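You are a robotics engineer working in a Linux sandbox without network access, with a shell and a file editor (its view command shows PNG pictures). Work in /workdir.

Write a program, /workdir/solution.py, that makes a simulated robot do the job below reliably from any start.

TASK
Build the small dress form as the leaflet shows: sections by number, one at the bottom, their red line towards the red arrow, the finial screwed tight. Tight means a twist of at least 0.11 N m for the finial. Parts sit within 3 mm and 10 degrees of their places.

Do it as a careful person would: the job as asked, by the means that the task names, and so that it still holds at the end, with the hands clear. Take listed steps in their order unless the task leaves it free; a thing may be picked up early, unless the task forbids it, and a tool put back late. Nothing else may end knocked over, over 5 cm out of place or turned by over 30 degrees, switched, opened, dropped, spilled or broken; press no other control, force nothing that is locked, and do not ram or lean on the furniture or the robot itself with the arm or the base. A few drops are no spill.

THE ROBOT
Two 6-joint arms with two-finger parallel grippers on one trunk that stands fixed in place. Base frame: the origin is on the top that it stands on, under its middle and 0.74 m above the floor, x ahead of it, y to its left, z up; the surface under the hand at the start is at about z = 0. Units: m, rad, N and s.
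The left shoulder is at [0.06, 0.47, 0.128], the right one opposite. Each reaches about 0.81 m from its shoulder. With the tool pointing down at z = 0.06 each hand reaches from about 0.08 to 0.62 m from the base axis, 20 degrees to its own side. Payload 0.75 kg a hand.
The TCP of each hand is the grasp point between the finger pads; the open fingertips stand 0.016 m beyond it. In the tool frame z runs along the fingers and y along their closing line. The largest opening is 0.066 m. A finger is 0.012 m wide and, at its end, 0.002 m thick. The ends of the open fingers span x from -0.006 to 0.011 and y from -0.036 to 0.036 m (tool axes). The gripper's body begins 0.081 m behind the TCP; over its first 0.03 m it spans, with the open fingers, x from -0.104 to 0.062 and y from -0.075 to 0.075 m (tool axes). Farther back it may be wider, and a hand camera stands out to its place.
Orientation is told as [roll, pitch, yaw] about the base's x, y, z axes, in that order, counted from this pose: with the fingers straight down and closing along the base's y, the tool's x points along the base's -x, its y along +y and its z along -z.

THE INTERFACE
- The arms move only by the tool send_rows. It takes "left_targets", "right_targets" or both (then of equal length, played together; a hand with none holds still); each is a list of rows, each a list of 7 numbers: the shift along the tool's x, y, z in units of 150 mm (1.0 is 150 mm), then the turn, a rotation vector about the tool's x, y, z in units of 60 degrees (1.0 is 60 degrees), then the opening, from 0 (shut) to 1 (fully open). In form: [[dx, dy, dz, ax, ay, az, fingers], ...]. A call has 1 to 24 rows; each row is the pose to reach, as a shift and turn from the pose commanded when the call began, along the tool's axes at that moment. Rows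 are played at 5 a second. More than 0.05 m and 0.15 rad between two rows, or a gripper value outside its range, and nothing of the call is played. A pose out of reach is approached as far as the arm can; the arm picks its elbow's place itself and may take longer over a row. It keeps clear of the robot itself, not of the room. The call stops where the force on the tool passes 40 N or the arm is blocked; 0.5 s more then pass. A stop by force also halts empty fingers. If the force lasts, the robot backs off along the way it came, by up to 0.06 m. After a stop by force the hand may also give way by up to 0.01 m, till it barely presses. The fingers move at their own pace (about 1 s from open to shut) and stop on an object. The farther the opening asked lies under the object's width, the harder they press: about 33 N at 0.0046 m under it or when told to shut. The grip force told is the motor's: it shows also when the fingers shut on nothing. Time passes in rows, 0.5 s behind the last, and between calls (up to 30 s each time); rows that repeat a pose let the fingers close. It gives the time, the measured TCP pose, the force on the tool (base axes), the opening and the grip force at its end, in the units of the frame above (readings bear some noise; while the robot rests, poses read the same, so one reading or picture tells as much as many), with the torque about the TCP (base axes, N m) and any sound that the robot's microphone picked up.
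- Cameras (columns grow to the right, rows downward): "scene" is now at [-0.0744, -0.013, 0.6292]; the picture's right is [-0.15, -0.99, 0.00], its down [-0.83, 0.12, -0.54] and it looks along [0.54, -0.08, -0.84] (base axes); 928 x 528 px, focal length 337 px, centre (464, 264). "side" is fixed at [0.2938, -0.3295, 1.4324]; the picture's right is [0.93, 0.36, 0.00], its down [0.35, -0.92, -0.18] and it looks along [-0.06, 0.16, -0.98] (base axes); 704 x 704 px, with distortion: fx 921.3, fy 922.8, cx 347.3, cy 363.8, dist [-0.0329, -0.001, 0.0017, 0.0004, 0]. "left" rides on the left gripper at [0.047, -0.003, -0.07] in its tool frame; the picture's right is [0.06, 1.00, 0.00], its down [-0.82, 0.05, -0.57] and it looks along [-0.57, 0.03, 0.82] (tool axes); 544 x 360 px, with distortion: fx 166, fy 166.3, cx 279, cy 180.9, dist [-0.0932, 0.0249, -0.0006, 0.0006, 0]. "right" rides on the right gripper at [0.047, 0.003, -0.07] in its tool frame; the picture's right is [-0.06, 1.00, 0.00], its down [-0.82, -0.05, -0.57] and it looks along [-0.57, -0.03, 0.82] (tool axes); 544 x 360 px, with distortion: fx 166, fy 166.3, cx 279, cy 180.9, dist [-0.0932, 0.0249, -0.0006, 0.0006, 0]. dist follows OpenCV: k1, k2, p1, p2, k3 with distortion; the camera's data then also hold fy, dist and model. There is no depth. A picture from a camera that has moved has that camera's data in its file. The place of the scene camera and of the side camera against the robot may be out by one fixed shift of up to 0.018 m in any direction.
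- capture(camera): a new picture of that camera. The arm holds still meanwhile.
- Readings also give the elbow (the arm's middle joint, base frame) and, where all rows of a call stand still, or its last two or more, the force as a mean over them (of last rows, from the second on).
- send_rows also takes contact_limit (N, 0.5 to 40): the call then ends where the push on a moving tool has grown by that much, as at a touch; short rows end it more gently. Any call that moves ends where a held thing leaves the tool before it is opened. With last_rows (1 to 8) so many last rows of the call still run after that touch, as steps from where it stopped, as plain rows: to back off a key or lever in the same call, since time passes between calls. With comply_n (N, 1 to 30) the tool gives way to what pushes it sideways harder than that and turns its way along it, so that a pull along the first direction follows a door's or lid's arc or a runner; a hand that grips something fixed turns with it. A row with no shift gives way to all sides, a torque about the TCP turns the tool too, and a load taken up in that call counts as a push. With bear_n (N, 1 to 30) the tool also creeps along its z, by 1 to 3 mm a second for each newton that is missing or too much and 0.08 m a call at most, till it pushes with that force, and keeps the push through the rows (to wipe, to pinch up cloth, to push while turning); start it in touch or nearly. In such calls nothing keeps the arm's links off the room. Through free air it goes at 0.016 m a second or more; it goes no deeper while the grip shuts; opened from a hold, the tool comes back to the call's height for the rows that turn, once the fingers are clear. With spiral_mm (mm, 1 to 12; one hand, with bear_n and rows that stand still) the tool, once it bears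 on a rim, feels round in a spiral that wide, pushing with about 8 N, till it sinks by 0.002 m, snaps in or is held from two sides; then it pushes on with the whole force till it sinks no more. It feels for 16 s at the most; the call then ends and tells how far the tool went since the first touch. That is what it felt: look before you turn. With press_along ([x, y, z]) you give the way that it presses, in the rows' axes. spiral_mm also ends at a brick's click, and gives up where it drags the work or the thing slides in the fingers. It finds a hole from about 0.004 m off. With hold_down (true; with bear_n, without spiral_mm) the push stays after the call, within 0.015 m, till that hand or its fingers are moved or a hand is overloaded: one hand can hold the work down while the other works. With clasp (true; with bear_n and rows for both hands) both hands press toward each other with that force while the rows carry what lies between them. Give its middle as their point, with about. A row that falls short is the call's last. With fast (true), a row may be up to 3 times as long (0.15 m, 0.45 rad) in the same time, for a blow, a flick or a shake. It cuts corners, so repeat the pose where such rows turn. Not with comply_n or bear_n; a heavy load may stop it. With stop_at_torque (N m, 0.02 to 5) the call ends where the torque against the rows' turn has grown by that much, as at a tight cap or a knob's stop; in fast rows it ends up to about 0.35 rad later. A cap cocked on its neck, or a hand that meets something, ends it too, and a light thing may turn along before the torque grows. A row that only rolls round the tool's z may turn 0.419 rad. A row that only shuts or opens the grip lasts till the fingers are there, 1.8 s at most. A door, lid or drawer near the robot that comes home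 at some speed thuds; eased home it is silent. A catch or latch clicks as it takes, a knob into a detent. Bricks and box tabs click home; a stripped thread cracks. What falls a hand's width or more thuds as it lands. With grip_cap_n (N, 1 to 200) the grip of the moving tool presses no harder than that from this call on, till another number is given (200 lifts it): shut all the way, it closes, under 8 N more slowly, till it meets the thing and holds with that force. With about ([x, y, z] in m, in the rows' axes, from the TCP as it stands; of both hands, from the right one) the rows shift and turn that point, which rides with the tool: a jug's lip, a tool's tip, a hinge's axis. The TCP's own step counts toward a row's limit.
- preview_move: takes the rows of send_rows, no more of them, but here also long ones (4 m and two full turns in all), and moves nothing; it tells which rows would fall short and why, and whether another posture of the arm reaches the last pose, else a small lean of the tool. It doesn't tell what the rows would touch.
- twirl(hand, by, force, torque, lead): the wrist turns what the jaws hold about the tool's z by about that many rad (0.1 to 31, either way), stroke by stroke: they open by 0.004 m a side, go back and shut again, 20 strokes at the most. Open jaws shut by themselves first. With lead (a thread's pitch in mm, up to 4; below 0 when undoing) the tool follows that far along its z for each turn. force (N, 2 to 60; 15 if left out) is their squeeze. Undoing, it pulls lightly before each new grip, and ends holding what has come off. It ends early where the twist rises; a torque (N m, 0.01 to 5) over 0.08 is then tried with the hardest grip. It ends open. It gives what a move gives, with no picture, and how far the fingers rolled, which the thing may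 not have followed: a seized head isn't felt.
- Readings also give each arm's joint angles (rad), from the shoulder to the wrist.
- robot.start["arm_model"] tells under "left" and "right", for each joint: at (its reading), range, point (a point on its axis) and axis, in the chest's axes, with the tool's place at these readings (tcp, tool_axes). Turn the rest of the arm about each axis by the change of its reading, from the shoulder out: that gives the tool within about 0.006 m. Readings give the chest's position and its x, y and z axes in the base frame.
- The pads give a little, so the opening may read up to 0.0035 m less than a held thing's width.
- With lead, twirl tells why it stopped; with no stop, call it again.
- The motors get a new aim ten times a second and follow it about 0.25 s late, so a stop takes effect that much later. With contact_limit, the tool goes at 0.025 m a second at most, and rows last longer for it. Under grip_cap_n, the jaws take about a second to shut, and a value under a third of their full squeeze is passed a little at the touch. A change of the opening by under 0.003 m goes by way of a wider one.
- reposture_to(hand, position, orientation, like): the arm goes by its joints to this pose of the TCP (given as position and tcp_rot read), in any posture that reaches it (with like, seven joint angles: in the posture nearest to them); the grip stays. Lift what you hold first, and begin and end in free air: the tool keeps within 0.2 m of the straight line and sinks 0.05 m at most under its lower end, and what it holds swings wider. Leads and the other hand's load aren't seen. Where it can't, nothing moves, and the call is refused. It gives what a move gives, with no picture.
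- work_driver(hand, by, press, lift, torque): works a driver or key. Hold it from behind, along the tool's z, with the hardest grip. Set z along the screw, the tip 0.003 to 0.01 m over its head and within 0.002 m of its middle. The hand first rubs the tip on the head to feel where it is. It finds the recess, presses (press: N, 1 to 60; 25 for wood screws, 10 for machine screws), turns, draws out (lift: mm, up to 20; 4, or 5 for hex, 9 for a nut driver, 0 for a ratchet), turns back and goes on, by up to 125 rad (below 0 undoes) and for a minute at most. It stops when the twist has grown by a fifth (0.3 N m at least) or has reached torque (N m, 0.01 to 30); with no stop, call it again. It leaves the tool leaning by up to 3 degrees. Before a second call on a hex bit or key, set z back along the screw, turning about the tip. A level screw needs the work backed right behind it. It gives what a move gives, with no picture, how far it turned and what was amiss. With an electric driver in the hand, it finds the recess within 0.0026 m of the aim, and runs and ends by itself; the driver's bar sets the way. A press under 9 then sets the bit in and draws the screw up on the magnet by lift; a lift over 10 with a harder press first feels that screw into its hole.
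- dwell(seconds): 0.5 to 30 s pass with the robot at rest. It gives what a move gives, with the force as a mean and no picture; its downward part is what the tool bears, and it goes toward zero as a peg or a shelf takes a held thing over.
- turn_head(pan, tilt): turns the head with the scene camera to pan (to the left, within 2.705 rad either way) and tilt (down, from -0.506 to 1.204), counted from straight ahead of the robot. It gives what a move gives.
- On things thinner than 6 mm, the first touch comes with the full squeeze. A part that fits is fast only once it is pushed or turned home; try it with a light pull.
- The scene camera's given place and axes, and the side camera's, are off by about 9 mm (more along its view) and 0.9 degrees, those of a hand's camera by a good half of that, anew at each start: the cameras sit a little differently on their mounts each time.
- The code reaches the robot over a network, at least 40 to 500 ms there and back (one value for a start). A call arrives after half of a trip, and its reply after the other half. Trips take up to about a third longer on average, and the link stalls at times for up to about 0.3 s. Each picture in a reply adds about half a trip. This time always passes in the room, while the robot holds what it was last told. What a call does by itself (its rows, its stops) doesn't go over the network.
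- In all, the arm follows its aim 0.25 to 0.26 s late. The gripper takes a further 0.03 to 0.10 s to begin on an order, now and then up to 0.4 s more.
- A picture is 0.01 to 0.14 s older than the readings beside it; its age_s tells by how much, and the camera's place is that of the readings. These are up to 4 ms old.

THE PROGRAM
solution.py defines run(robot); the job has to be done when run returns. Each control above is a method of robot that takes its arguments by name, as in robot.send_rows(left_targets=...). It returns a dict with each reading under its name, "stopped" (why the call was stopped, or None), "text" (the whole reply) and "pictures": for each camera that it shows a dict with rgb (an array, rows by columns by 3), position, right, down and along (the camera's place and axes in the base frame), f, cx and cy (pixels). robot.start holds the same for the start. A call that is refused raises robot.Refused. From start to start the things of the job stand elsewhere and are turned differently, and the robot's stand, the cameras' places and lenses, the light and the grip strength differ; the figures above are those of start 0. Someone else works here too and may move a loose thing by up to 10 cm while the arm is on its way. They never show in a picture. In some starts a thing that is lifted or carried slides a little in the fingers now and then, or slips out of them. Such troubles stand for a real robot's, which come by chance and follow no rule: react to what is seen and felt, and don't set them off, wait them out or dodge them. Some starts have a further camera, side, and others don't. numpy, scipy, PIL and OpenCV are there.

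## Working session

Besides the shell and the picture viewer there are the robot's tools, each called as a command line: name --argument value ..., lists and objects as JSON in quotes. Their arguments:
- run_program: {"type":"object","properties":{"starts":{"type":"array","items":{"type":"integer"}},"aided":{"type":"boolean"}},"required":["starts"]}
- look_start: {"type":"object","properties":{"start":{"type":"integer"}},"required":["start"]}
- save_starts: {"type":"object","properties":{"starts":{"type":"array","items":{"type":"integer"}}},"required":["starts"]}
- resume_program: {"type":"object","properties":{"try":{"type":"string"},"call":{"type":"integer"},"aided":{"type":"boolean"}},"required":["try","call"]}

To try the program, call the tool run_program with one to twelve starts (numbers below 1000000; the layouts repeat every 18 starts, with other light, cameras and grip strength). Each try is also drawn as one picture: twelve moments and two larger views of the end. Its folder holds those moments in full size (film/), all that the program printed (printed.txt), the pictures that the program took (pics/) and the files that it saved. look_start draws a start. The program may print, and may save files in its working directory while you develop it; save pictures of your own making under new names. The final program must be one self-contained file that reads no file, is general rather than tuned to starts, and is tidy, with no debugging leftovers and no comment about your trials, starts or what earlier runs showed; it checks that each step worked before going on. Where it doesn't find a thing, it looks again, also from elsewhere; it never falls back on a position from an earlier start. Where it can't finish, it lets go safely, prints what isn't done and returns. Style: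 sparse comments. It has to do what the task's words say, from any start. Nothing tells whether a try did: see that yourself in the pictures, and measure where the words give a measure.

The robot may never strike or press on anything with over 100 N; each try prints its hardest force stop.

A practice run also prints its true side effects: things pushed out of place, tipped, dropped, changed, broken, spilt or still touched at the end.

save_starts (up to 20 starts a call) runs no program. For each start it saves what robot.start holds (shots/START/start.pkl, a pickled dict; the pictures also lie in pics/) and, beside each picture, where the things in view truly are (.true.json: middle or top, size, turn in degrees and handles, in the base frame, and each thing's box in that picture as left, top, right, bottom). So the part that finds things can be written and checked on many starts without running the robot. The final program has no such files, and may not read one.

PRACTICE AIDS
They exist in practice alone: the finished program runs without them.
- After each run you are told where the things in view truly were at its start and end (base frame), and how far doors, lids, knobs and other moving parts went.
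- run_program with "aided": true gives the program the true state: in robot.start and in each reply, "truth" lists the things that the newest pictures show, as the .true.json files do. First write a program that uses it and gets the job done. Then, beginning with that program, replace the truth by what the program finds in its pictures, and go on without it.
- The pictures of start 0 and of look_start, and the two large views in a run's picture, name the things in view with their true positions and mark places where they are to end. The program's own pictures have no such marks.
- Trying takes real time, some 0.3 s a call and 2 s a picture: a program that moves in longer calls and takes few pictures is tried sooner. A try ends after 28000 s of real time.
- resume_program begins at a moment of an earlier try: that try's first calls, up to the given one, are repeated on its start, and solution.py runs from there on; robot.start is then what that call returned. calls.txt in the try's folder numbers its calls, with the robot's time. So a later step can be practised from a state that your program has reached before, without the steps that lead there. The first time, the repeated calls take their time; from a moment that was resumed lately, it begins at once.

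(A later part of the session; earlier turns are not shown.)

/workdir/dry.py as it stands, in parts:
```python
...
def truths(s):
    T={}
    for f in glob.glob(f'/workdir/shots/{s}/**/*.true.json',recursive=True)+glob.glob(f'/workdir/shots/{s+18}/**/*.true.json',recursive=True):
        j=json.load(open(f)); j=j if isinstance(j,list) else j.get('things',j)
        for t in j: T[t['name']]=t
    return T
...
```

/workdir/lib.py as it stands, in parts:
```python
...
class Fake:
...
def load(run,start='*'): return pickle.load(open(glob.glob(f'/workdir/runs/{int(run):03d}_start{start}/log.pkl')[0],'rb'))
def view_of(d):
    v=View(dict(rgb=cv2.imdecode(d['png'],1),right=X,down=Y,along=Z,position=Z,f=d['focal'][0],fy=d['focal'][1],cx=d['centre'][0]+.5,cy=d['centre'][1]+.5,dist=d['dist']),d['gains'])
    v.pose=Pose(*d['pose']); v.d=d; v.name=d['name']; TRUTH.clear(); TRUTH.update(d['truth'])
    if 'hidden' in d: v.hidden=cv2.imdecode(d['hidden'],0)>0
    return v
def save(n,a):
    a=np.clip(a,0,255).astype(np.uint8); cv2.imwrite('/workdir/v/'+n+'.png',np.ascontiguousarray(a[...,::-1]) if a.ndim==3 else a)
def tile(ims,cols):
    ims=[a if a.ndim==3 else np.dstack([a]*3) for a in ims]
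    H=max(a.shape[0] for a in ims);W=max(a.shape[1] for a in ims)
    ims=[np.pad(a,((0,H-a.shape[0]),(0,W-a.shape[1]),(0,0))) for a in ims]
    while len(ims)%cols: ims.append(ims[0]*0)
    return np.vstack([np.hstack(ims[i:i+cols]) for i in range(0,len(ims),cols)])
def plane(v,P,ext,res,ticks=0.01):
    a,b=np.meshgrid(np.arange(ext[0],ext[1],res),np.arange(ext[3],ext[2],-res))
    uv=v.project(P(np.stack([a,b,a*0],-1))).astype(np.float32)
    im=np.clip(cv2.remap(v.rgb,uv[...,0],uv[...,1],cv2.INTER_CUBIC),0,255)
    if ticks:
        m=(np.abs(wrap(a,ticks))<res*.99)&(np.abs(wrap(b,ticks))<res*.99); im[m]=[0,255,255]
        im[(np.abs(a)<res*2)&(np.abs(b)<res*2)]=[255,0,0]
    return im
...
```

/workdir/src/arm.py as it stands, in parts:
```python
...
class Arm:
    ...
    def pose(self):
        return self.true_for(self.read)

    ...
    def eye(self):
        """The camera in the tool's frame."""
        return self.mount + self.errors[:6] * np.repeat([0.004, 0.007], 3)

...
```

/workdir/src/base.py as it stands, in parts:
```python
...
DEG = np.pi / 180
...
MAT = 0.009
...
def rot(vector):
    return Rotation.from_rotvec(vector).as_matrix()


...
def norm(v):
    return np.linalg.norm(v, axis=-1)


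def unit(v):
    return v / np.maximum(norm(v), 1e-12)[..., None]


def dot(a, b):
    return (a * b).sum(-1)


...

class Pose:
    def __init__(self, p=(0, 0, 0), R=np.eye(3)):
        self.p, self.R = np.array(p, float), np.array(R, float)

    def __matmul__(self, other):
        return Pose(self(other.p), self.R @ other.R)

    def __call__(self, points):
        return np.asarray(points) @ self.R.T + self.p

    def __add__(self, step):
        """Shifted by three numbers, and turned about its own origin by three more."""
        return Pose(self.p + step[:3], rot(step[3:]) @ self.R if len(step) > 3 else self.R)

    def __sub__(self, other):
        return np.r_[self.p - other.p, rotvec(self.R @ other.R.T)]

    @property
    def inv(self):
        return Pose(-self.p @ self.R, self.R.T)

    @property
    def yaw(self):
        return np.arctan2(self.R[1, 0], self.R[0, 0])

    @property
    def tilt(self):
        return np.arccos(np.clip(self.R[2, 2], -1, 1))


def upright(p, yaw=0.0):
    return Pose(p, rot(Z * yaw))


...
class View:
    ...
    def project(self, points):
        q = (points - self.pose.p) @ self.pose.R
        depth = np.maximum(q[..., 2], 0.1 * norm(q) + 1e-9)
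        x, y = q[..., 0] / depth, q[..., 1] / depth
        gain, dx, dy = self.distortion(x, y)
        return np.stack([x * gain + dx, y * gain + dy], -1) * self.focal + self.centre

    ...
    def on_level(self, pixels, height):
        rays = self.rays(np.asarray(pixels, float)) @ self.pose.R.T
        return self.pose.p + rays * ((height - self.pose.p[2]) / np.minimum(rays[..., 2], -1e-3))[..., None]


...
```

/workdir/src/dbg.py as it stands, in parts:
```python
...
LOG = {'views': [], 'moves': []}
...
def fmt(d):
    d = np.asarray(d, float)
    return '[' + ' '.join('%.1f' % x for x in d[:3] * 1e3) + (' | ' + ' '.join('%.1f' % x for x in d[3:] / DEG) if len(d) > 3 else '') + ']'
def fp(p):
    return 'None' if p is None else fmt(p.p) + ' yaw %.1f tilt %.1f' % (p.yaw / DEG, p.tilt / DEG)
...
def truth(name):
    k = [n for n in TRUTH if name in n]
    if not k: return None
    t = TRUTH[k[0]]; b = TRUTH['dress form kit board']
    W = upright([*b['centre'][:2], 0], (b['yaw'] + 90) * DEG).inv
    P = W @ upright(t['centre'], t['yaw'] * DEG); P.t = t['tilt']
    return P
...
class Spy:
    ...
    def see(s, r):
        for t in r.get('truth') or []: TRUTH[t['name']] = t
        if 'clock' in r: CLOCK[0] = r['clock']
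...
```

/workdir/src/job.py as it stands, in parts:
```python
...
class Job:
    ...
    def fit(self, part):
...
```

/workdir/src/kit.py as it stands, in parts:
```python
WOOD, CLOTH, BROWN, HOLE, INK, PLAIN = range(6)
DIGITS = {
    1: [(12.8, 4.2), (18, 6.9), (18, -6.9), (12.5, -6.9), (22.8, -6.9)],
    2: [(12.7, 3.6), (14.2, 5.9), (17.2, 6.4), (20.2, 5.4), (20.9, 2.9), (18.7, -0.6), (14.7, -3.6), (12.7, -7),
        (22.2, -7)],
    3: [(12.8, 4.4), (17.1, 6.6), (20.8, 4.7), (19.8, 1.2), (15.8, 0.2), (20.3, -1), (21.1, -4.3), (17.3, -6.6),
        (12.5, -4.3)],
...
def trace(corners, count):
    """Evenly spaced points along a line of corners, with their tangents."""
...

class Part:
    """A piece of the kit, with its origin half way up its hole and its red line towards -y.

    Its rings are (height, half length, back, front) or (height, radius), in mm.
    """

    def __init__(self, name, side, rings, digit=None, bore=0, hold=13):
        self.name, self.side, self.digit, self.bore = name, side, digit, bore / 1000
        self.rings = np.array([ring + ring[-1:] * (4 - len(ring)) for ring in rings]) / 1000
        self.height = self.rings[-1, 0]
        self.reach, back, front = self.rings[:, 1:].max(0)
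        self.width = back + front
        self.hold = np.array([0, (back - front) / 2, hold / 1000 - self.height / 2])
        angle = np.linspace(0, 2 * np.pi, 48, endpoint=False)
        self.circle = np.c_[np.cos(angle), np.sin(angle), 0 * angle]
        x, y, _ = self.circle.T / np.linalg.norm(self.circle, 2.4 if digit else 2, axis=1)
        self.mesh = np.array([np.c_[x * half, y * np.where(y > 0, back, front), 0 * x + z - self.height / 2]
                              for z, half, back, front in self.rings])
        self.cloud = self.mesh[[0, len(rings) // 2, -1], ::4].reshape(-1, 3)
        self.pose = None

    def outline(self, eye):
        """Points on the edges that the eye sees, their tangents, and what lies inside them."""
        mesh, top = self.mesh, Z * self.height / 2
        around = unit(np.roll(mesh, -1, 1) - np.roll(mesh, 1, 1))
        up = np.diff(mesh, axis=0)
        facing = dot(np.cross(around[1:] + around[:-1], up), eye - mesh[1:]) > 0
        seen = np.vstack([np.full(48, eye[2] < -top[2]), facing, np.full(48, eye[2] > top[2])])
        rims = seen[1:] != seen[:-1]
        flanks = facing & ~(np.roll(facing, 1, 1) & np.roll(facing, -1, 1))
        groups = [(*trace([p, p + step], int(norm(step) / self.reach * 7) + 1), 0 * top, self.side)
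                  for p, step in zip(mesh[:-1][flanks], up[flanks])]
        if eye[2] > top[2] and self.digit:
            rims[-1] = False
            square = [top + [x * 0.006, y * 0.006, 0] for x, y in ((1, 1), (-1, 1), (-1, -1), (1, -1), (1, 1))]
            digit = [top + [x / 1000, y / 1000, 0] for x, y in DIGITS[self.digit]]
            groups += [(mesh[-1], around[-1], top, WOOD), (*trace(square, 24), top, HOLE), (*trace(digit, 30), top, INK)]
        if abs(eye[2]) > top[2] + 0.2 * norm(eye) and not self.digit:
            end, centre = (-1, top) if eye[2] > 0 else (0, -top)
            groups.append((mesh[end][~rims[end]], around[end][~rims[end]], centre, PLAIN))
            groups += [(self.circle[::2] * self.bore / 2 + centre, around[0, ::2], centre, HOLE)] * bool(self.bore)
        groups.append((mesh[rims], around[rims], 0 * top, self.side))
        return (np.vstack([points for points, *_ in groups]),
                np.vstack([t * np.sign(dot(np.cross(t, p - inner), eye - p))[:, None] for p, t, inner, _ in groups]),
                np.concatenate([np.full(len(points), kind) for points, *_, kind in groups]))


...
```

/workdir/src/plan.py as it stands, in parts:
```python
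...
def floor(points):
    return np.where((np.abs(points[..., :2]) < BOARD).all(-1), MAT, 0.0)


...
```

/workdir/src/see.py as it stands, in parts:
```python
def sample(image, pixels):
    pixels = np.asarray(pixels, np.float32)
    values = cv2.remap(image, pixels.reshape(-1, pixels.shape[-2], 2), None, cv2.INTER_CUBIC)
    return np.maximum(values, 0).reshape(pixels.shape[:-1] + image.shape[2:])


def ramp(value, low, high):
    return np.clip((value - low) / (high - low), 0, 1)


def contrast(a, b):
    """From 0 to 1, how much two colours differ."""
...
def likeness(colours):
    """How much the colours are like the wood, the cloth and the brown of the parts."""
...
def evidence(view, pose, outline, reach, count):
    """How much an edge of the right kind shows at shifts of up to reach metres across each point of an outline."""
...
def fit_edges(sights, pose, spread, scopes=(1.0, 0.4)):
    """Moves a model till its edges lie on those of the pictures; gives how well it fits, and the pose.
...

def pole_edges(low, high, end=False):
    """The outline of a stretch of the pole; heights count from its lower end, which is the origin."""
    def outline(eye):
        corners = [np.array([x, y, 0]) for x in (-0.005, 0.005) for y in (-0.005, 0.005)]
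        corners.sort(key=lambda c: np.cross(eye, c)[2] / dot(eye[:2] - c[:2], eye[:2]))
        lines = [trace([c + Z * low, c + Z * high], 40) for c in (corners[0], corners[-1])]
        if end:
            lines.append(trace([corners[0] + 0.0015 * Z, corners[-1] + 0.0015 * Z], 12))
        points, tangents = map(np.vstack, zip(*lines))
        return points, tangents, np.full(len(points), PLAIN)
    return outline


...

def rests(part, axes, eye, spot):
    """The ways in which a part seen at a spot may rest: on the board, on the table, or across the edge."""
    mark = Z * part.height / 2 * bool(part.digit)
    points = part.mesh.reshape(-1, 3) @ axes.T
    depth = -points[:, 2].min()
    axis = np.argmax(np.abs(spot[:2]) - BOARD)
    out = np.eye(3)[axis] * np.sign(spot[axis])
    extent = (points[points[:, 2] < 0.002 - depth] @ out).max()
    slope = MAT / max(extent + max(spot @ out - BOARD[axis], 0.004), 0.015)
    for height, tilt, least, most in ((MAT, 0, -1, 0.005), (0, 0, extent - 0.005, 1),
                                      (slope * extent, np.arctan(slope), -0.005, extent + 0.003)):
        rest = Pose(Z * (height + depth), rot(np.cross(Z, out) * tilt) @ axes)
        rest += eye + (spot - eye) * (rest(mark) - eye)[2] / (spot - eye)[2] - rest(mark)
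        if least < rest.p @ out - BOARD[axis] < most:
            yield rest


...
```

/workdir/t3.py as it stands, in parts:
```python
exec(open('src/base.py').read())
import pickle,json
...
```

View /workdir/v/a.png

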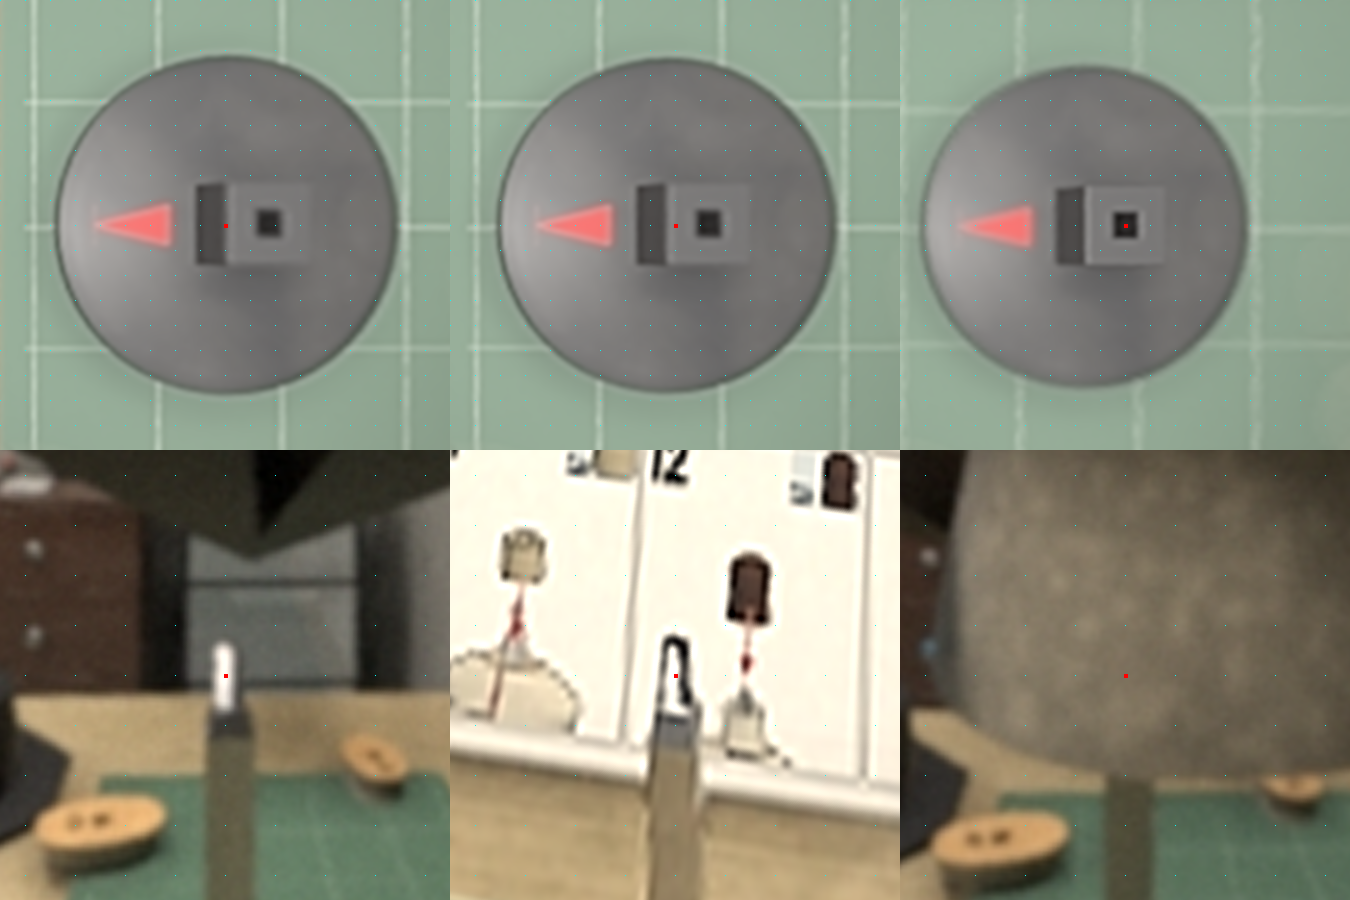

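View /workdir/v/b.png

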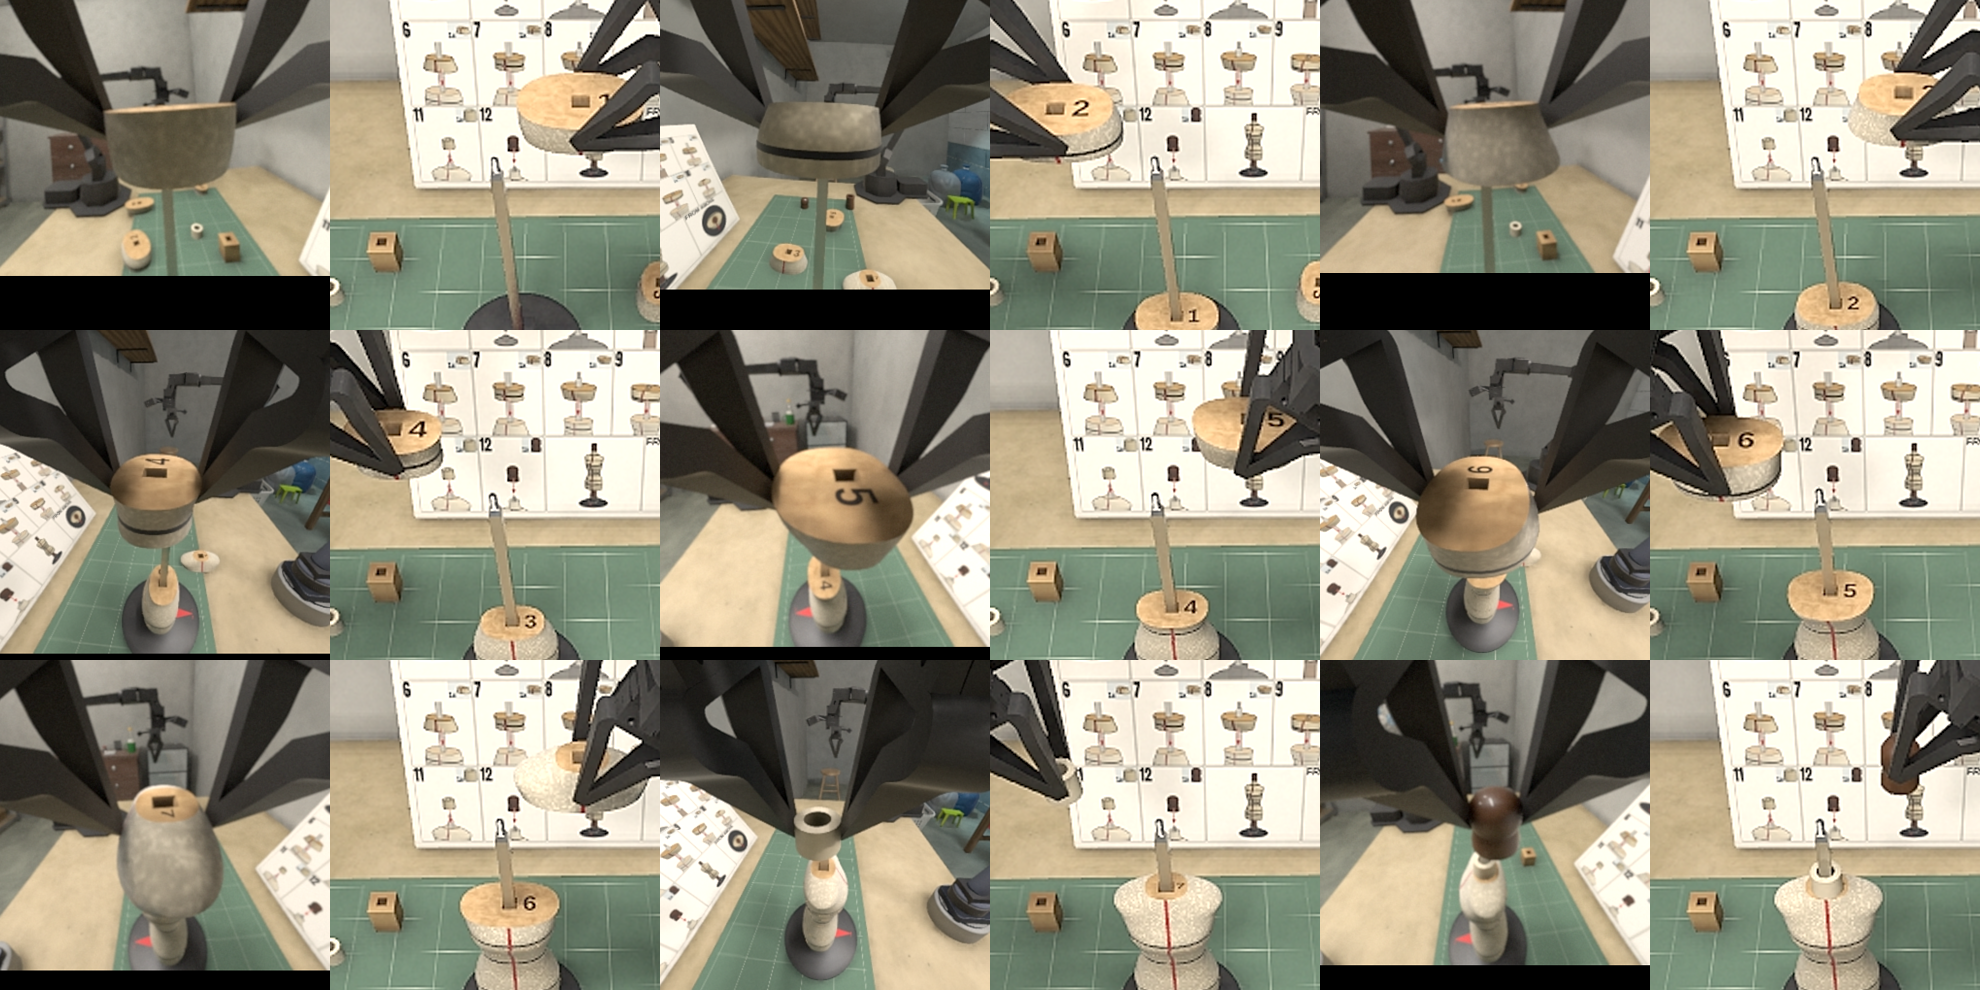

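```bash
cd /workdir && cat > t6.py <<'E'
from dry import *
for s in range(0,38):
    f=Fake(s).start; T=truths(s%18); b=np.array(T['dress form kit board']['centre'])*[1,1,0]
    near=min((norm((np.abs(t['centre'])-[.06,.47,0])[:2]),n) for n,t in T.items())
    lf=T.get('dress form leaflet')
    if s<22: print(s,fmt(f['left_position']-b),fmt(f['right_position']-b),f['head pan, tilt'],'%.3f %s'%near, lf and (fmt(lf['centre']-b),lf['yaw'],lf['size'],lf['tilt']))
L=load(15);V=[view_of(d) for d in L['views']]
ims=[]
for k in (20,24,26):
    v=V[k]; view_of(v.d); tip=truth('finial').p
    w=unit((tip-v.pose.p)); a=unit(np.cross(w,Z)); R=np.array([a,np.cross(a,w),-w]).T
    ims.append((plane(v,Pose(tip,R),(-.025,.025,-.025,.025),.00011,.005)/255)**.6*255)
save('a',tile(ims,3))
E
python3 t6.py
```

```text
0 [-11.5 146.8 221.6] [-6.8 -137.4 267.4] [-0.15, 0.997] 0.161 finial ('[284.0 40.0 133.0]', -86.0, [0.42, 0.193, 0.265], 0)
1 [28.0 230.6 320.5] [6.5 -64.7 219.3] [0.295, 1.065] 0.174 bust section ('[283.0 109.0 133.0]', -92.0, [0.42, 0.193, 0.265], 0)
2 [-42.6 203.4 300.7] [-52.6 -73.5 270.5] [-0.183, 0.925] 0.225 bust section ('[268.0 28.0 133.0]', -86.0, [0.42, 0.193, 0.265], 0)
3 [28.4 209.6 221.1] [1.8 -113.0 220.1] [0.024, 0.909] 0.231 bust section ('[274.0 -72.0 133.0]', -91.0, [0.42, 0.193, 0.265], 0)
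4 [32.8 269.5 244.4] [-45.9 -41.0 252.0] [0.042, 0.89] 0.198 wooden spacer ('[275.0 -19.0 133.0]', -94.0, [0.42, 0.193, 0.265], 0)
5 [5.0 247.0 222.2] [9.2 -90.3 220.7] [-0.113, 1.119] 0.222 wooden spacer ('[282.0 38.0 133.0]', -89.0, [0.42, 0.193, 0.265], 0)
6 [52.4 274.7 297.6] [69.3 -84.7 219.2] [0.068, 0.922] 0.157 bust section ('[258.0 70.0 133.0]', -91.0, [0.42, 0.193, 0.265], 0)
7 [36.7 202.3 261.3] [114.3 -419.1 256.1] [-0.379, 1.047] 0.147 rib section ('[260.0 -5.0 133.0]', -89.0, [0.42, 0.193, 0.265], 0)
8 [-40.1 249.7 328.8] [63.1 -519.5 203.5] [0.084, 0.878] 0.168 bust section ('[288.0 -69.0 133.0]', -91.0, [0.42, 0.193, 0.265], 0)
9 [12.8 235.9 221.7] [16.2 -54.3 220.0] [-0.241, 1.157] 0.161 rib section ('[262.0 53.0 133.0]', -90.0, [0.42, 0.193, 0.265], 0)
10 [-8.3 265.5 322.0] [-49.1 -107.4 252.2] [0.017, 0.836] 0.172 neck piece ('[273.0 27.0 133.0]', -89.0, [0.42, 0.193, 0.265], 0)
11 [-43.9 205.4 299.9] [19.1 -40.0 219.5] [0.056, 0.986] 0.211 bust section ('[286.0 29.0 133.0]', -86.0, [0.42, 0.193, 0.265], 0)
12 [43.6 235.5 221.2] [-53.8 -75.6 253.7] [-0.026, 1.037] 0.195 rib section ('[272.0 -63.0 133.0]', -85.0, [0.42, 0.193, 0.265], 0)
13 [-18.7 277.7 319.0] [-44.8 -22.9 219.7] [-0.227, 0.901] 0.176 rib section ('[283.0 31.0 133.0]', -88.0, [0.42, 0.193, 0.265], 0)
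14 [-3.5 168.8 300.9] [6.6 -43.6 219.4] [0.086, 0.929] 0.180 bust section ('[276.0 -2.0 133.0]', -87.0, [0.42, 0.193, 0.265], 0)
15 [1.4 164.9 255.3] [-31.3 -135.2 260.9] [-0.37, 1.087] 0.209 wooden spacer ('[269.0 5.0 133.0]', -92.0, [0.42, 0.193, 0.265], 0)
16 [15.1 191.3 297.0] [42.5 -136.5 220.7] [-0.12, 1.025] 0.166 rib section ('[268.0 -1.0 133.0]', -91.0, [0.42, 0.193, 0.265], 0)
17 [50.8 115.8 268.7] [-10.0 -95.0 266.7] [-0.23, 0.944] 0.144 wooden spacer ('[285.0 -6.0 133.0]', -86.0, [0.42, 0.193, 0.265], 0)
18 [-18.8 163.8 290.2] [3.0 -109.6 220.6] [-0.131, 0.916] 0.161 finial ('[284.0 40.0 133.0]', -86.0, [0.42, 0.193, 0.265], 0)
19 [6.8 153.8 312.5] [70.0 -85.4 222.4] [0.127, 1.056] 0.174 bust section ('[283.0 109.0 133.0]', -92.0, [0.42, 0.193, 0.265], 0)
20 [23.1 300.9 222.0] [19.4 -37.3 220.2] [-0.171, 0.911] 0.225 bust section ('[268.0 28.0 133.0]', -86.0, [0.42, 0.193, 0.265], 0)
21 [-4.5 128.7 221.1] [-59.6 -93.4 265.7] [0.112, 0.93] 0.231 bust section ('[274.0 -72.0 133.0]', -91.0, [0.42, 0.193, 0.265], 0)
```

View /workdir/v/a.png

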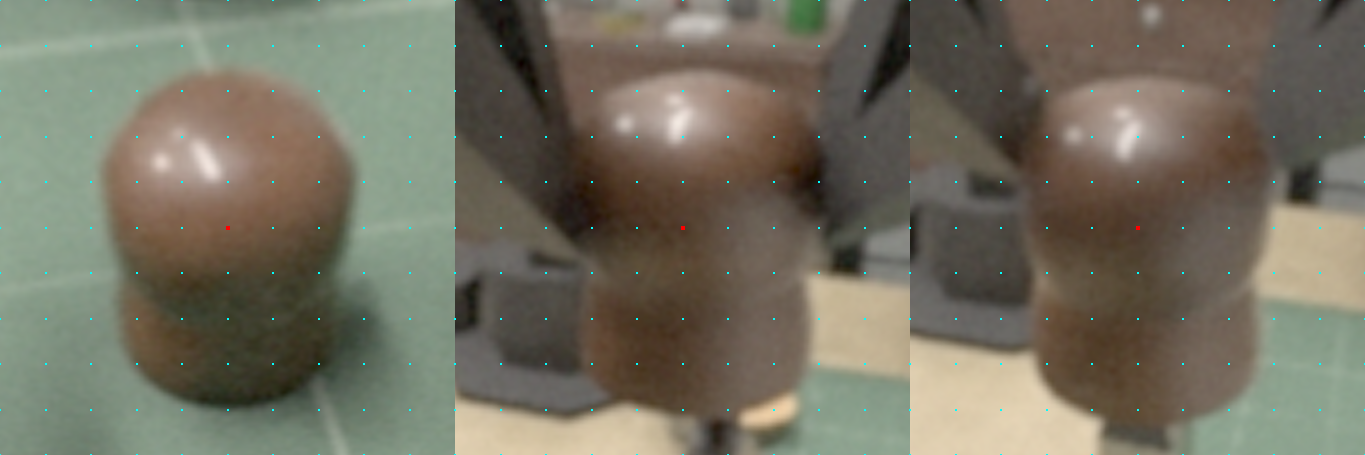

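```bash
cd /workdir && python3 - <<'E'
s=open('src/kit.py').read()
a=s.index('class Part:')
s=s[:a]+'''def square(half, centre, count):
    return trace([centre + [x * half, y * half, 0] for x, y in ((1, 1), (-1, 1), (-1, -1), (1, -1), (1, 1))], count)


def edges(eye, groups):
    """An outline as points, tangents and kinds, from groups of (points, tangents, a point inside, kind)."""
    return (np.vstack([points for points, *_ in groups]),
            np.vstack([t * np.sign(dot(np.cross(t, p - inner), eye - p))[:, None] for p, t, inner, _ in groups]),
            np.concatenate([np.full(len(points), kind) for points, *_, kind in groups]))


'''+s[a:]
s=s.replace("        self.pose = None\n","        self.pose, self.views, self.mirages = None, [], []\n")
s=s.replace('''        """Points on the edges that the eye sees, their tangents, and what lies inside them."""\n''','')
s=s.replace('''            square = [top + [x * 0.006, y * 0.006, 0] for x, y in ((1, 1), (-1, 1), (-1, -1), (1, -1), (1, 1))]\n''','')
s=s.replace('''            groups += [(mesh[-1], around[-1], top, WOOD), (*trace(square, 24), top, HOLE), (*trace(digit, 30), top, INK)]''','''            groups += [(mesh[-1], around[-1], top, WOOD), (*square(0.006, top, 24), top, HOLE),
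                       (*trace(digit, 30), top, INK)]''')
s=s.replace("if abs(eye[2]) > top[2] + 0.2 * norm(eye) and not self.digit:","if (abs(eye[2]) if self.bore else -eye[2]) > top[2] + 0.2 * norm(eye) and not self.digit:")
a=s.index("        return (np.vstack([points for points, *_ in groups]),\n                np.vstack")
s=s[:a]+'''        return edges(eye, groups)


def kit():
    """The parts in the leaflet's order."""
    faces = [(40, 28, 25), (42.5, 30.5, 26.7), (39, 26, 25.7), (31, 20, 22), (33, 20.7, 23.5), (38.5, 24, 33.2),
             (42.5, 25, 26), (17.7, 16, 14.5)]
    bulges = {7: [(8, 45, 24, 24), (15, 36, 20, 20)]}
    sections = [Part(f'section {k}', CLOTH, [(0, *faces[k - 1]), *bulges.get(k, []), (22, *faces[k])], k) for k in DIGITS]
    return [Part('pole', PLAIN, [(0, 5), (POLE * 1000, 5)], hold=58),
            Part('spacer', BROWN, [(0, 15), (8, 13.5), (32, 13.5), (40, 15)], bore=16, hold=22), *sections,
            Part('neck piece', CLOTH, [(0, 13.5), (18, 12.5)], bore=15, hold=12),
            Part('finial', BROWN, [(0, 12.7), (11, 11.7), (17, 13.2), (23, 13.5), (28, 11.5), (32, 5)], hold=20)]


def shank(eye, low, high, count=40):
    """The edges of a stretch of the pole; heights count from its lower end."""
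    corners = sorted((np.array([x, y, 0]) for x in (-0.005, 0.005) for y in (-0.005, 0.005)),
                     key=lambda c: np.cross(eye, c)[2] / dot(eye[:2] - c[:2], eye[:2]))[::3]
    stud = 0.003 * unit(np.cross(Z, eye))
    groups = []
    for corner, side in zip(corners, (-stud, stud)):
        line = [corner + (side - corner) * ramp(z, 0.228, 0.236) + Z * z for z in np.linspace(low, high, 60)]
        groups.append((*trace(line, count), Z * low, PLAIN))
    return groups


def pole_edges(low, high):
    def outline(eye):
        across = 0.004 * unit(np.cross(Z, eye))
        lower_end = [(*trace([0.0015 * Z + across, 0.0015 * Z - across], 12), Z, PLAIN)]
        return edges(eye, shank(eye, max(low, 0.003), high) + lower_end * (low == 0))
    return outline


def holder_edges(eye):
    """The block on the board with the pole in it; the origin is the pole's lower end."""
    top = Z * HOLDER
    return edges(eye, [(*square(0.015, top, 48), top, WOOD), *shank(eye, HOLDER + 0.02, 0.2, 24)])


def foot_edges(eye):
    """The foot's rim, socket, boss and arrow; the origin is the socket's mouth, and the arrow points along -y."""
    rim = [[0.068 * np.cos(a), 0.068 * np.sin(a), -0.031] for a in np.linspace(0, 2 * np.pi, 90)]
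    arrow = np.array([(-9, -27, -22), (0, -57, -23), (9, -27, -22)]) / 1000
    return edges(eye, [(*trace(rim, 48), -0.031 * Z, PLAIN), (*square(0.0052, 0 * Z, 24), 0 * Z, HOLE),
                       (*square(0.016, 0 * Z, 24), 0 * Z, PLAIN), (*trace(arrow, 24), arrow.mean(0), PLAIN)])
'''
s=s.replace("WOOD, CLOTH, BROWN, HOLE, INK, PLAIN = range(6)\n","POLE, HOLDER, FOOT, SOCKET = 0.247, 0.035, 0.034, 0.023\nWOOD, CLOTH, BROWN, HOLE, INK, PLAIN = range(6)\n")
open('src/kit.py','w').write(s)

s=open('src/see.py').read()
r='''def ramp(value, low, high):
    return np.clip((value - low) / (high - low), 0, 1)


'''
s=s.replace(r,'')
b=open('src/base.py').read().replace("class Pose:",r+"class Pose:"); open('src/base.py','w').write(b)
a=s.index('def pole_edges'); b=s.index('def rests(')
s=s[:a]+'''def blur(image, size):
    return cv2.GaussianBlur(image.astype(np.float32), (0, 0), size)


def peaks(view, level, strength):
    """The places on a level where a function of the picture, seen from above in steps of 2 mm, is strongest."""
    places = np.stack(np.meshgrid(np.arange(-0.4, 0.4, 0.002), np.arange(-0.7, 0.7, 0.002), [level]), -1)[:, :, 0]
    value = strength(sample(view.rgb, view.project(places)))
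    found = (value == ndimage.maximum_filter(value, 21)) & (value > 0.3)
    found &= norm(places - view.pose.p) < 3 * view.pose.p[2] + 0.1
    return places[found][np.argsort(-value[found])]


def find_fixture(view, outline, poses):
    """The best of some rough upright poses of an outline, fitted, or None."""
    poses = sorted(poses, key=lambda pose: -evidence(view, pose, outline, 0.003, 7)[0].max(1).mean())
    fits = [fit_edges([(view, outline)], pose, [0.004, 0.004, 0, 0, 0, 0.1]) for pose in poses[:4]]
    quality, pose = max(fits, key=lambda fit: fit[0], default=(0, None))
    LOG['q'] = [f[0] for f in fits]  #D
    return pose if quality > 0.33 else None


def find_foot(view):
    def arrow(colours):
        return blur(ramp(colours[..., 0] / (colours[..., 1] + 8), 1.6, 2.2), 2) * blur(colours[..., 1] < 100, 8)
    return find_fixture(view, foot_edges, [upright(spot, yaw * DEG) @ Pose([0, 0.035, 0.022])
                                           for spot in peaks(view, MAT + FOOT - 0.022, arrow)[:4]
                                           for yaw in range(0, 360, 10)])


def find_holder(view):
    def block(colours):
        wood = likeness(colours)[WOOD]
        return 2 * (blur(wood, 4) - blur(wood, 12))
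    return find_fixture(view, holder_edges, [upright(spot + [x, y, -HOLDER], yaw * DEG)
                                             for spot in peaks(view, MAT + HOLDER, block) if floor(spot)
                                             for x, y, yaw in itertools.product((0, 0.006, 0.012), (-0.005, 0, 0.005),
                                                                                (0, 30, 60))])


def find_leaflet(view):
    """The ends of the leaflet's lower edge, or None."""
    white = (blur(view.rgb, 1).min(2) > 190).astype(np.uint8)
    labels, count = ndimage.label(cv2.morphologyEx(white, cv2.MORPH_CLOSE, np.ones((9, 9), np.uint8)))
    sizes = np.bincount(labels.ravel(), white.ravel())
    if sizes.max() < 3000:
        return None
    places = view.on_level(np.argwhere(labels == sizes.argmax())[:, ::-1], 0)
    outward = max(rot(np.outer(np.arange(-15, 16) * DEG, Z))[:, :, 0],
                  key=lambda way: np.sum(places @ way < (places @ way).min() + 0.01))
    edge = places[places @ outward < (places @ outward).min() + 0.015]
    return edge[[edge[:, 1].argmin(), edge[:, 1].argmax()]] - 0.01 * outward


def spots(view, part):
    """Places, on a level through the part, where a picture may show a part of its sort."""
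    def holed(colours):
        red = colours[..., 0] + 10
        dark = 1 - blur(red, 1.6) / cv2.morphologyEx(red, cv2.MORPH_CLOSE, np.ones((11, 11)))
        return 2.5 * dark * blur(likeness(colours)[WOOD if part.digit else CLOTH] * (red > 110), 4)

    def lump(colours):
        like = likeness(colours)[part.side] * ramp(colours[..., 0] / (colours[..., 1] + 8), 2.1, 1.7)
        return np.maximum(2 * (blur(like, 4) - blur(like, 12)), 2 * holed(colours) * (part.side == CLOTH))
    return peaks(view, 0.031, holed) if part.digit else peaks(view, 0.02, lump)


'''+s[b:]
open('src/see.py','w').write(s)
E
cat > t6.py <<'E'
from lib import *
L=load(0)
for d in L['views']:
    if d['name']!='scene': continue
    v=view_of(d); t=time.time()
    f=find_foot(v); q1=LOG['q']; h=find_holder(v); q2=LOG['q']; l=find_leaflet(v); T=truth('leaflet')
    print(d['start'],fp(f)[:-9],'%.2f'%max(q1,default=0),fp(h)[:-9],np.array(q2), l is not None and T and [fmt(T.inv(p))[:-8] for p in l],'%.1f'%(time.time()-t))
E
OMP_NUM_THREADS=1 python3 t6.py; cat ev.py
```

```text
0 [-50.1 -0.1 43.0] yaw -90.0 0.66 [50.4 154.2 9.0] yaw 27.7 [0.52 0.51 0.49 0.51] ['[212.3 -82.4', '[-111.9 -87.8'] 0.9
1 [-49.8 -0.1 43.0] yaw -89.8 0.70 [51.3 153.5 9.0] yaw 31.0 [0.55 0.55 0.54 0.5 ] ['[208.6 -94.1', '[-216.8 -86.2'] 0.9
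2 [-50.0 0.0 43.0] yaw -90.1 0.69 [69.0 159.8 9.0] yaw 2.6 [0.5  0.5  0.55 0.54] ['[184.4 -86.4', '[-213.0 -89.1'] 0.9
3 [-50.1 -0.0 43.0] yaw -90.2 0.67 [69.3 159.7 9.0] yaw 1.0 [0.54 0.5  0.55 0.55] ['[132.1 -90.5', '[-213.0 -86.9'] 0.9
4 [-50.2 0.0 43.0] yaw -90.3 0.65 [68.6 159.5 9.0] yaw 2.6 [0.45 0.49 0.5  0.49] ['[-31.7 -99.1', '[-214.1 -86.6'] 1.0
5 [-49.9 -0.1 43.0] yaw -89.9 0.70 [68.7 159.3 9.0] yaw 3.1 [0.53 0.53 0.51 0.5 ] ['[201.8 -95.6', '[-215.4 -85.9'] 0.9
6 [-50.2 0.1 43.0] yaw -90.0 0.66 [69.6 159.8 9.0] yaw 0.8 [0.53 0.39 0.4  0.47] ['[108.1 -68.0', '[-59.3 -94.1'] 0.9
7 [-50.3 0.2 43.0] yaw -90.1 0.65 [68.7 159.7 9.0] yaw 3.2 [0.47 0.5  0.51 0.5 ] ['[214.2 -81.0', '[-135.7 -86.0'] 0.9
8 [-49.8 0.4 43.0] yaw -89.5 0.70 [69.2 159.6 9.0] yaw 2.5 [0.51 0.51 0.53 0.54] ['[211.8 -88.5', '[-211.1 -87.8'] 1.1
9 [-50.1 0.0 43.0] yaw -90.1 0.67 [47.8 153.9 9.0] yaw 25.7 [0.52 0.52 0.52 0.51] ['[210.2 -84.2', '[-214.4 -89.6'] 0.7
10 [-50.2 0.3 43.0] yaw -89.8 0.69 [70.1 160.1 9.0] yaw 0.5 [0.44 0.57 0.42 0.55] ['[92.3 -98.3', '[-214.5 -90.2'] 1.0
11 [-50.0 0.1 43.0] yaw -89.8 0.71 [68.7 160.5 9.0] yaw 8.7 [0.57 0.57 0.57 0.59] ['[211.2 -93.2', '[-213.8 -84.5'] 0.9
12 [-49.8 -0.1 43.0] yaw -90.0 0.71 [69.2 159.6 9.0] yaw 0.6 [0.55 0.51 0.53 0.55] ['[-45.6 -97.7', '[-210.9 -84.1'] 0.8
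13 [-50.1 0.0 43.0] yaw -89.8 0.68 [69.5 160.0 9.0] yaw 1.6 [0.49 0.54 0.44 0.56] ['[-62.8 -93.7', '[-215.4 -85.2'] 0.9
14 [-50.0 -0.1 43.0] yaw -90.1 0.67 [69.6 159.5 9.0] yaw -0.3 [0.49 0.48 0.44 0.51] ['[-25.0 -99.1', '[-214.4 -84.7'] 0.9
15 [-49.8 -0.0 43.0] yaw -90.1 0.68 [68.8 160.2 9.0] yaw 5.0 [0.54 0.53 0.5  0.51] ['[128.3 -87.4', '[-214.7 -86.9'] 0.9
16 [-50.0 0.2 43.0] yaw -89.9 0.70 [69.1 159.9 9.0] yaw 2.3 [0.49 0.47 0.5  0.47] ['[129.9 -90.0', '[-196.5 -87.7'] 0.9
17 [-50.2 0.2 43.0] yaw -89.9 0.65 [69.5 159.8 9.0] yaw 1.1 [0.45 0.46 0.45 0.5 ] ['[182.3 -88.8', '[-214.3 -80.8'] 0.9
18 [-50.3 0.0 43.0] yaw -89.8 0.64 [48.8 153.9 9.0] yaw 24.7 [0.53 0.51 0.52 0.51] ['[210.8 -85.6', '[-212.4 -87.3'] 0.9
19 [-49.8 0.2 43.0] yaw -89.7 0.70 [69.3 159.6 9.0] yaw 0.9 [0.48 0.49 0.56 0.49] ['[123.0 -87.2', '[-217.3 -86.9'] 0.9
20 [-50.1 0.1 43.0] yaw -89.9 0.69 [69.2 160.0 9.0] yaw 0.6 [0.51 0.48 0.53 0.5 ] ['[211.6 -85.6', '[-213.9 -85.4'] 0.9
21 [-49.9 0.0 43.0] yaw -90.1 0.68 [69.2 159.6 9.0] yaw -0.2 [0.5  0.48 0.47 0.49] ['[1.3 -99.7', '[-212.5 -87.2'] 0.9
22 [-50.0 0.1 43.0] yaw -89.9 0.70 [49.0 155.0 9.0] yaw 15.2 [0.56 0.56 0.57 0.56] ['[210.5 -87.2', '[-209.1 -87.3'] 0.9
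23 [-50.0 -0.0 43.0] yaw -89.8 0.67 [68.7 159.6 9.0] yaw 4.7 [0.48 0.48 0.52 0.5 ] ['[210.7 -87.8', '[-215.2 -86.2'] 0.9
24 [-50.0 0.2 43.0] yaw -90.1 0.68 [69.7 159.8 9.0] yaw 0.5 [0.53 0.49 0.45 0.45] ['[207.9 -87.5', '[-215.2 -85.7'] 0.9
25 [-50.1 0.1 43.0] yaw -90.1 0.66 [69.3 160.0 9.0] yaw 2.6 [0.49 0.5  0.53 0.52] ['[214.2 -85.5', '[-210.7 -84.7'] 1.0
26 [-50.1 0.1 43.0] yaw -89.9 0.70 [50.3 154.3 9.0] yaw 27.7 [0.53 0.5  0.54 0.54] ['[212.0 -86.2', '[-212.9 -88.7'] 0.9
27 [-50.1 -0.1 43.0] yaw -89.9 0.65 [68.7 159.8 9.0] yaw 6.9 [0.53 0.55 0.52 0.53] ['[210.1 -86.8', '[-214.6 -86.6'] 0.7
28 [-50.1 0.2 43.0] yaw -89.7 0.66 [49.1 153.0 9.0] yaw 24.9 [0.53 0.52 0.53 0.51] ['[16.2 -96.5', '[-214.5 -85.9'] 0.8
29 [-49.8 0.0 43.0] yaw -89.9 0.70 [46.8 153.7 9.0] yaw 11.2 [0.58 0.56 0.56 0.58] ['[192.4 -88.4', '[-214.5 -85.3'] 0.8
30 [-50.1 0.3 43.0] yaw -89.8 0.65 [69.1 159.6 9.0] yaw 0.5 [0.47 0.46 0.46 0.43] ['[66.8 -83.9', '[-210.6 -89.8'] 0.9
31 [-49.9 0.1 43.0] yaw -89.7 0.70 [69.7 160.0 9.0] yaw -0.4 [0.58 0.53 0.54 0.56] ['[212.6 -88.0', '[-214.6 -86.6'] 0.9
32 [-50.1 0.2 43.0] yaw -89.3 0.68 [51.1 154.1 9.0] yaw 30.1 [0.53 0.51 0.53 0.53] ['[210.2 -94.2', '[-204.8 -83.7'] 0.8
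33 [-49.6 -0.4 43.0] yaw -90.1 0.69 [69.2 160.4 9.0] yaw 4.1 [0.58 0.56 0.57 0.54] ['[127.1 -88.1', '[-213.9 -87.1'] 0.9
34 [-50.0 0.0 43.0] yaw -89.9 0.66 [69.6 159.9 9.0] yaw 1.2 [0.44 0.43 0.48 0.43] ['[67.4 -68.8', '[-201.6 -76.3'] 0.9
35 [-49.8 0.2 43.0] yaw -89.8 0.70 [69.2 159.6 9.0] yaw 1.8 [0.45 0.48 0.52 0.48] ['[212.2 -89.3', '[-213.4 -87.7'] 0.8
36 [-49.9 0.3 43.0] yaw -89.5 0.70 [68.8 159.6 9.0] yaw 1.1 [0.52 0.5  0.54 0.54] ['[133.6 -89.0', '[-118.4 -84.5'] 0.7
37 [-49.9 0.1 43.0] yaw -89.8 0.68 [69.5 159.7 9.0] yaw 0.4 [0.43 0.54 0.55 0.44] ['[94.7 -97.7', '[-218.3 -89.3'] 0.8
from lib import *
K=kit()
def err(p,P):
    T=true_pose(p);t=truth(TN[p.name]).t
    return (P.p-T.p)*1e3, wrap(P.yaw-T.yaw)/DEG*bool(p.digit), P.tilt/DEG-t
if __name__=='__main__':
  for d in load(0)['views']:
    if d['name']!='scene' or d['start'] not in list(map(int,sys.argv[1:])): continue
    v=view_of(d);t=time.time();F=find_parts(v,K[1:]);o=[]
    for p in K[1:]:
        if p not in F: o.append('MISS');continue
        q,P=F[p];e,y,tl=err(p,P)
        riv=max([f[0] for f in LOG['fits'] if f[3]!=p.name and norm(f[1]-P.p)<.02]+[0]);els=max([f[0] for f in LOG['fits'] if f[3]==p.name and min(norm(f[1]-true_pose(k).p) for k in K[1:])>.03]+[0])
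        o.append('%.0f/%.0f/%.0f'%(q*100,riv*100,els*100)+('' if norm(e)<4 and abs(y)<6 and abs(tl)<8 else ' BAD%s %.0f %.0f'%(e.round(),y,tl)))
    print(d['start'],'%.0fs'%(time.time()-t),' '.join(o))
```

```bash
cd /workdir && cat > t7.py <<'E'
from lib import *
L=load(0)
V=[view_of(d) for d in L['views'] if d['name']=='scene']
V=[v for v in V if norm(v.pose.p-V[0].pose.p)<.03]
ims=[np.mean([plane(v,Pose([.07,.16,z]),(-.045,.045,-.045,.045),.0002,.005) for v in V],0) for z in (.009,.044)]
L=load(15);V=[view_of(d) for d in L['views']]
ims.append(V[16].rgb[::-1,::-1])
save('a',tile(ims,3))
E
python3 t7.py
```

```text
(no output)
```

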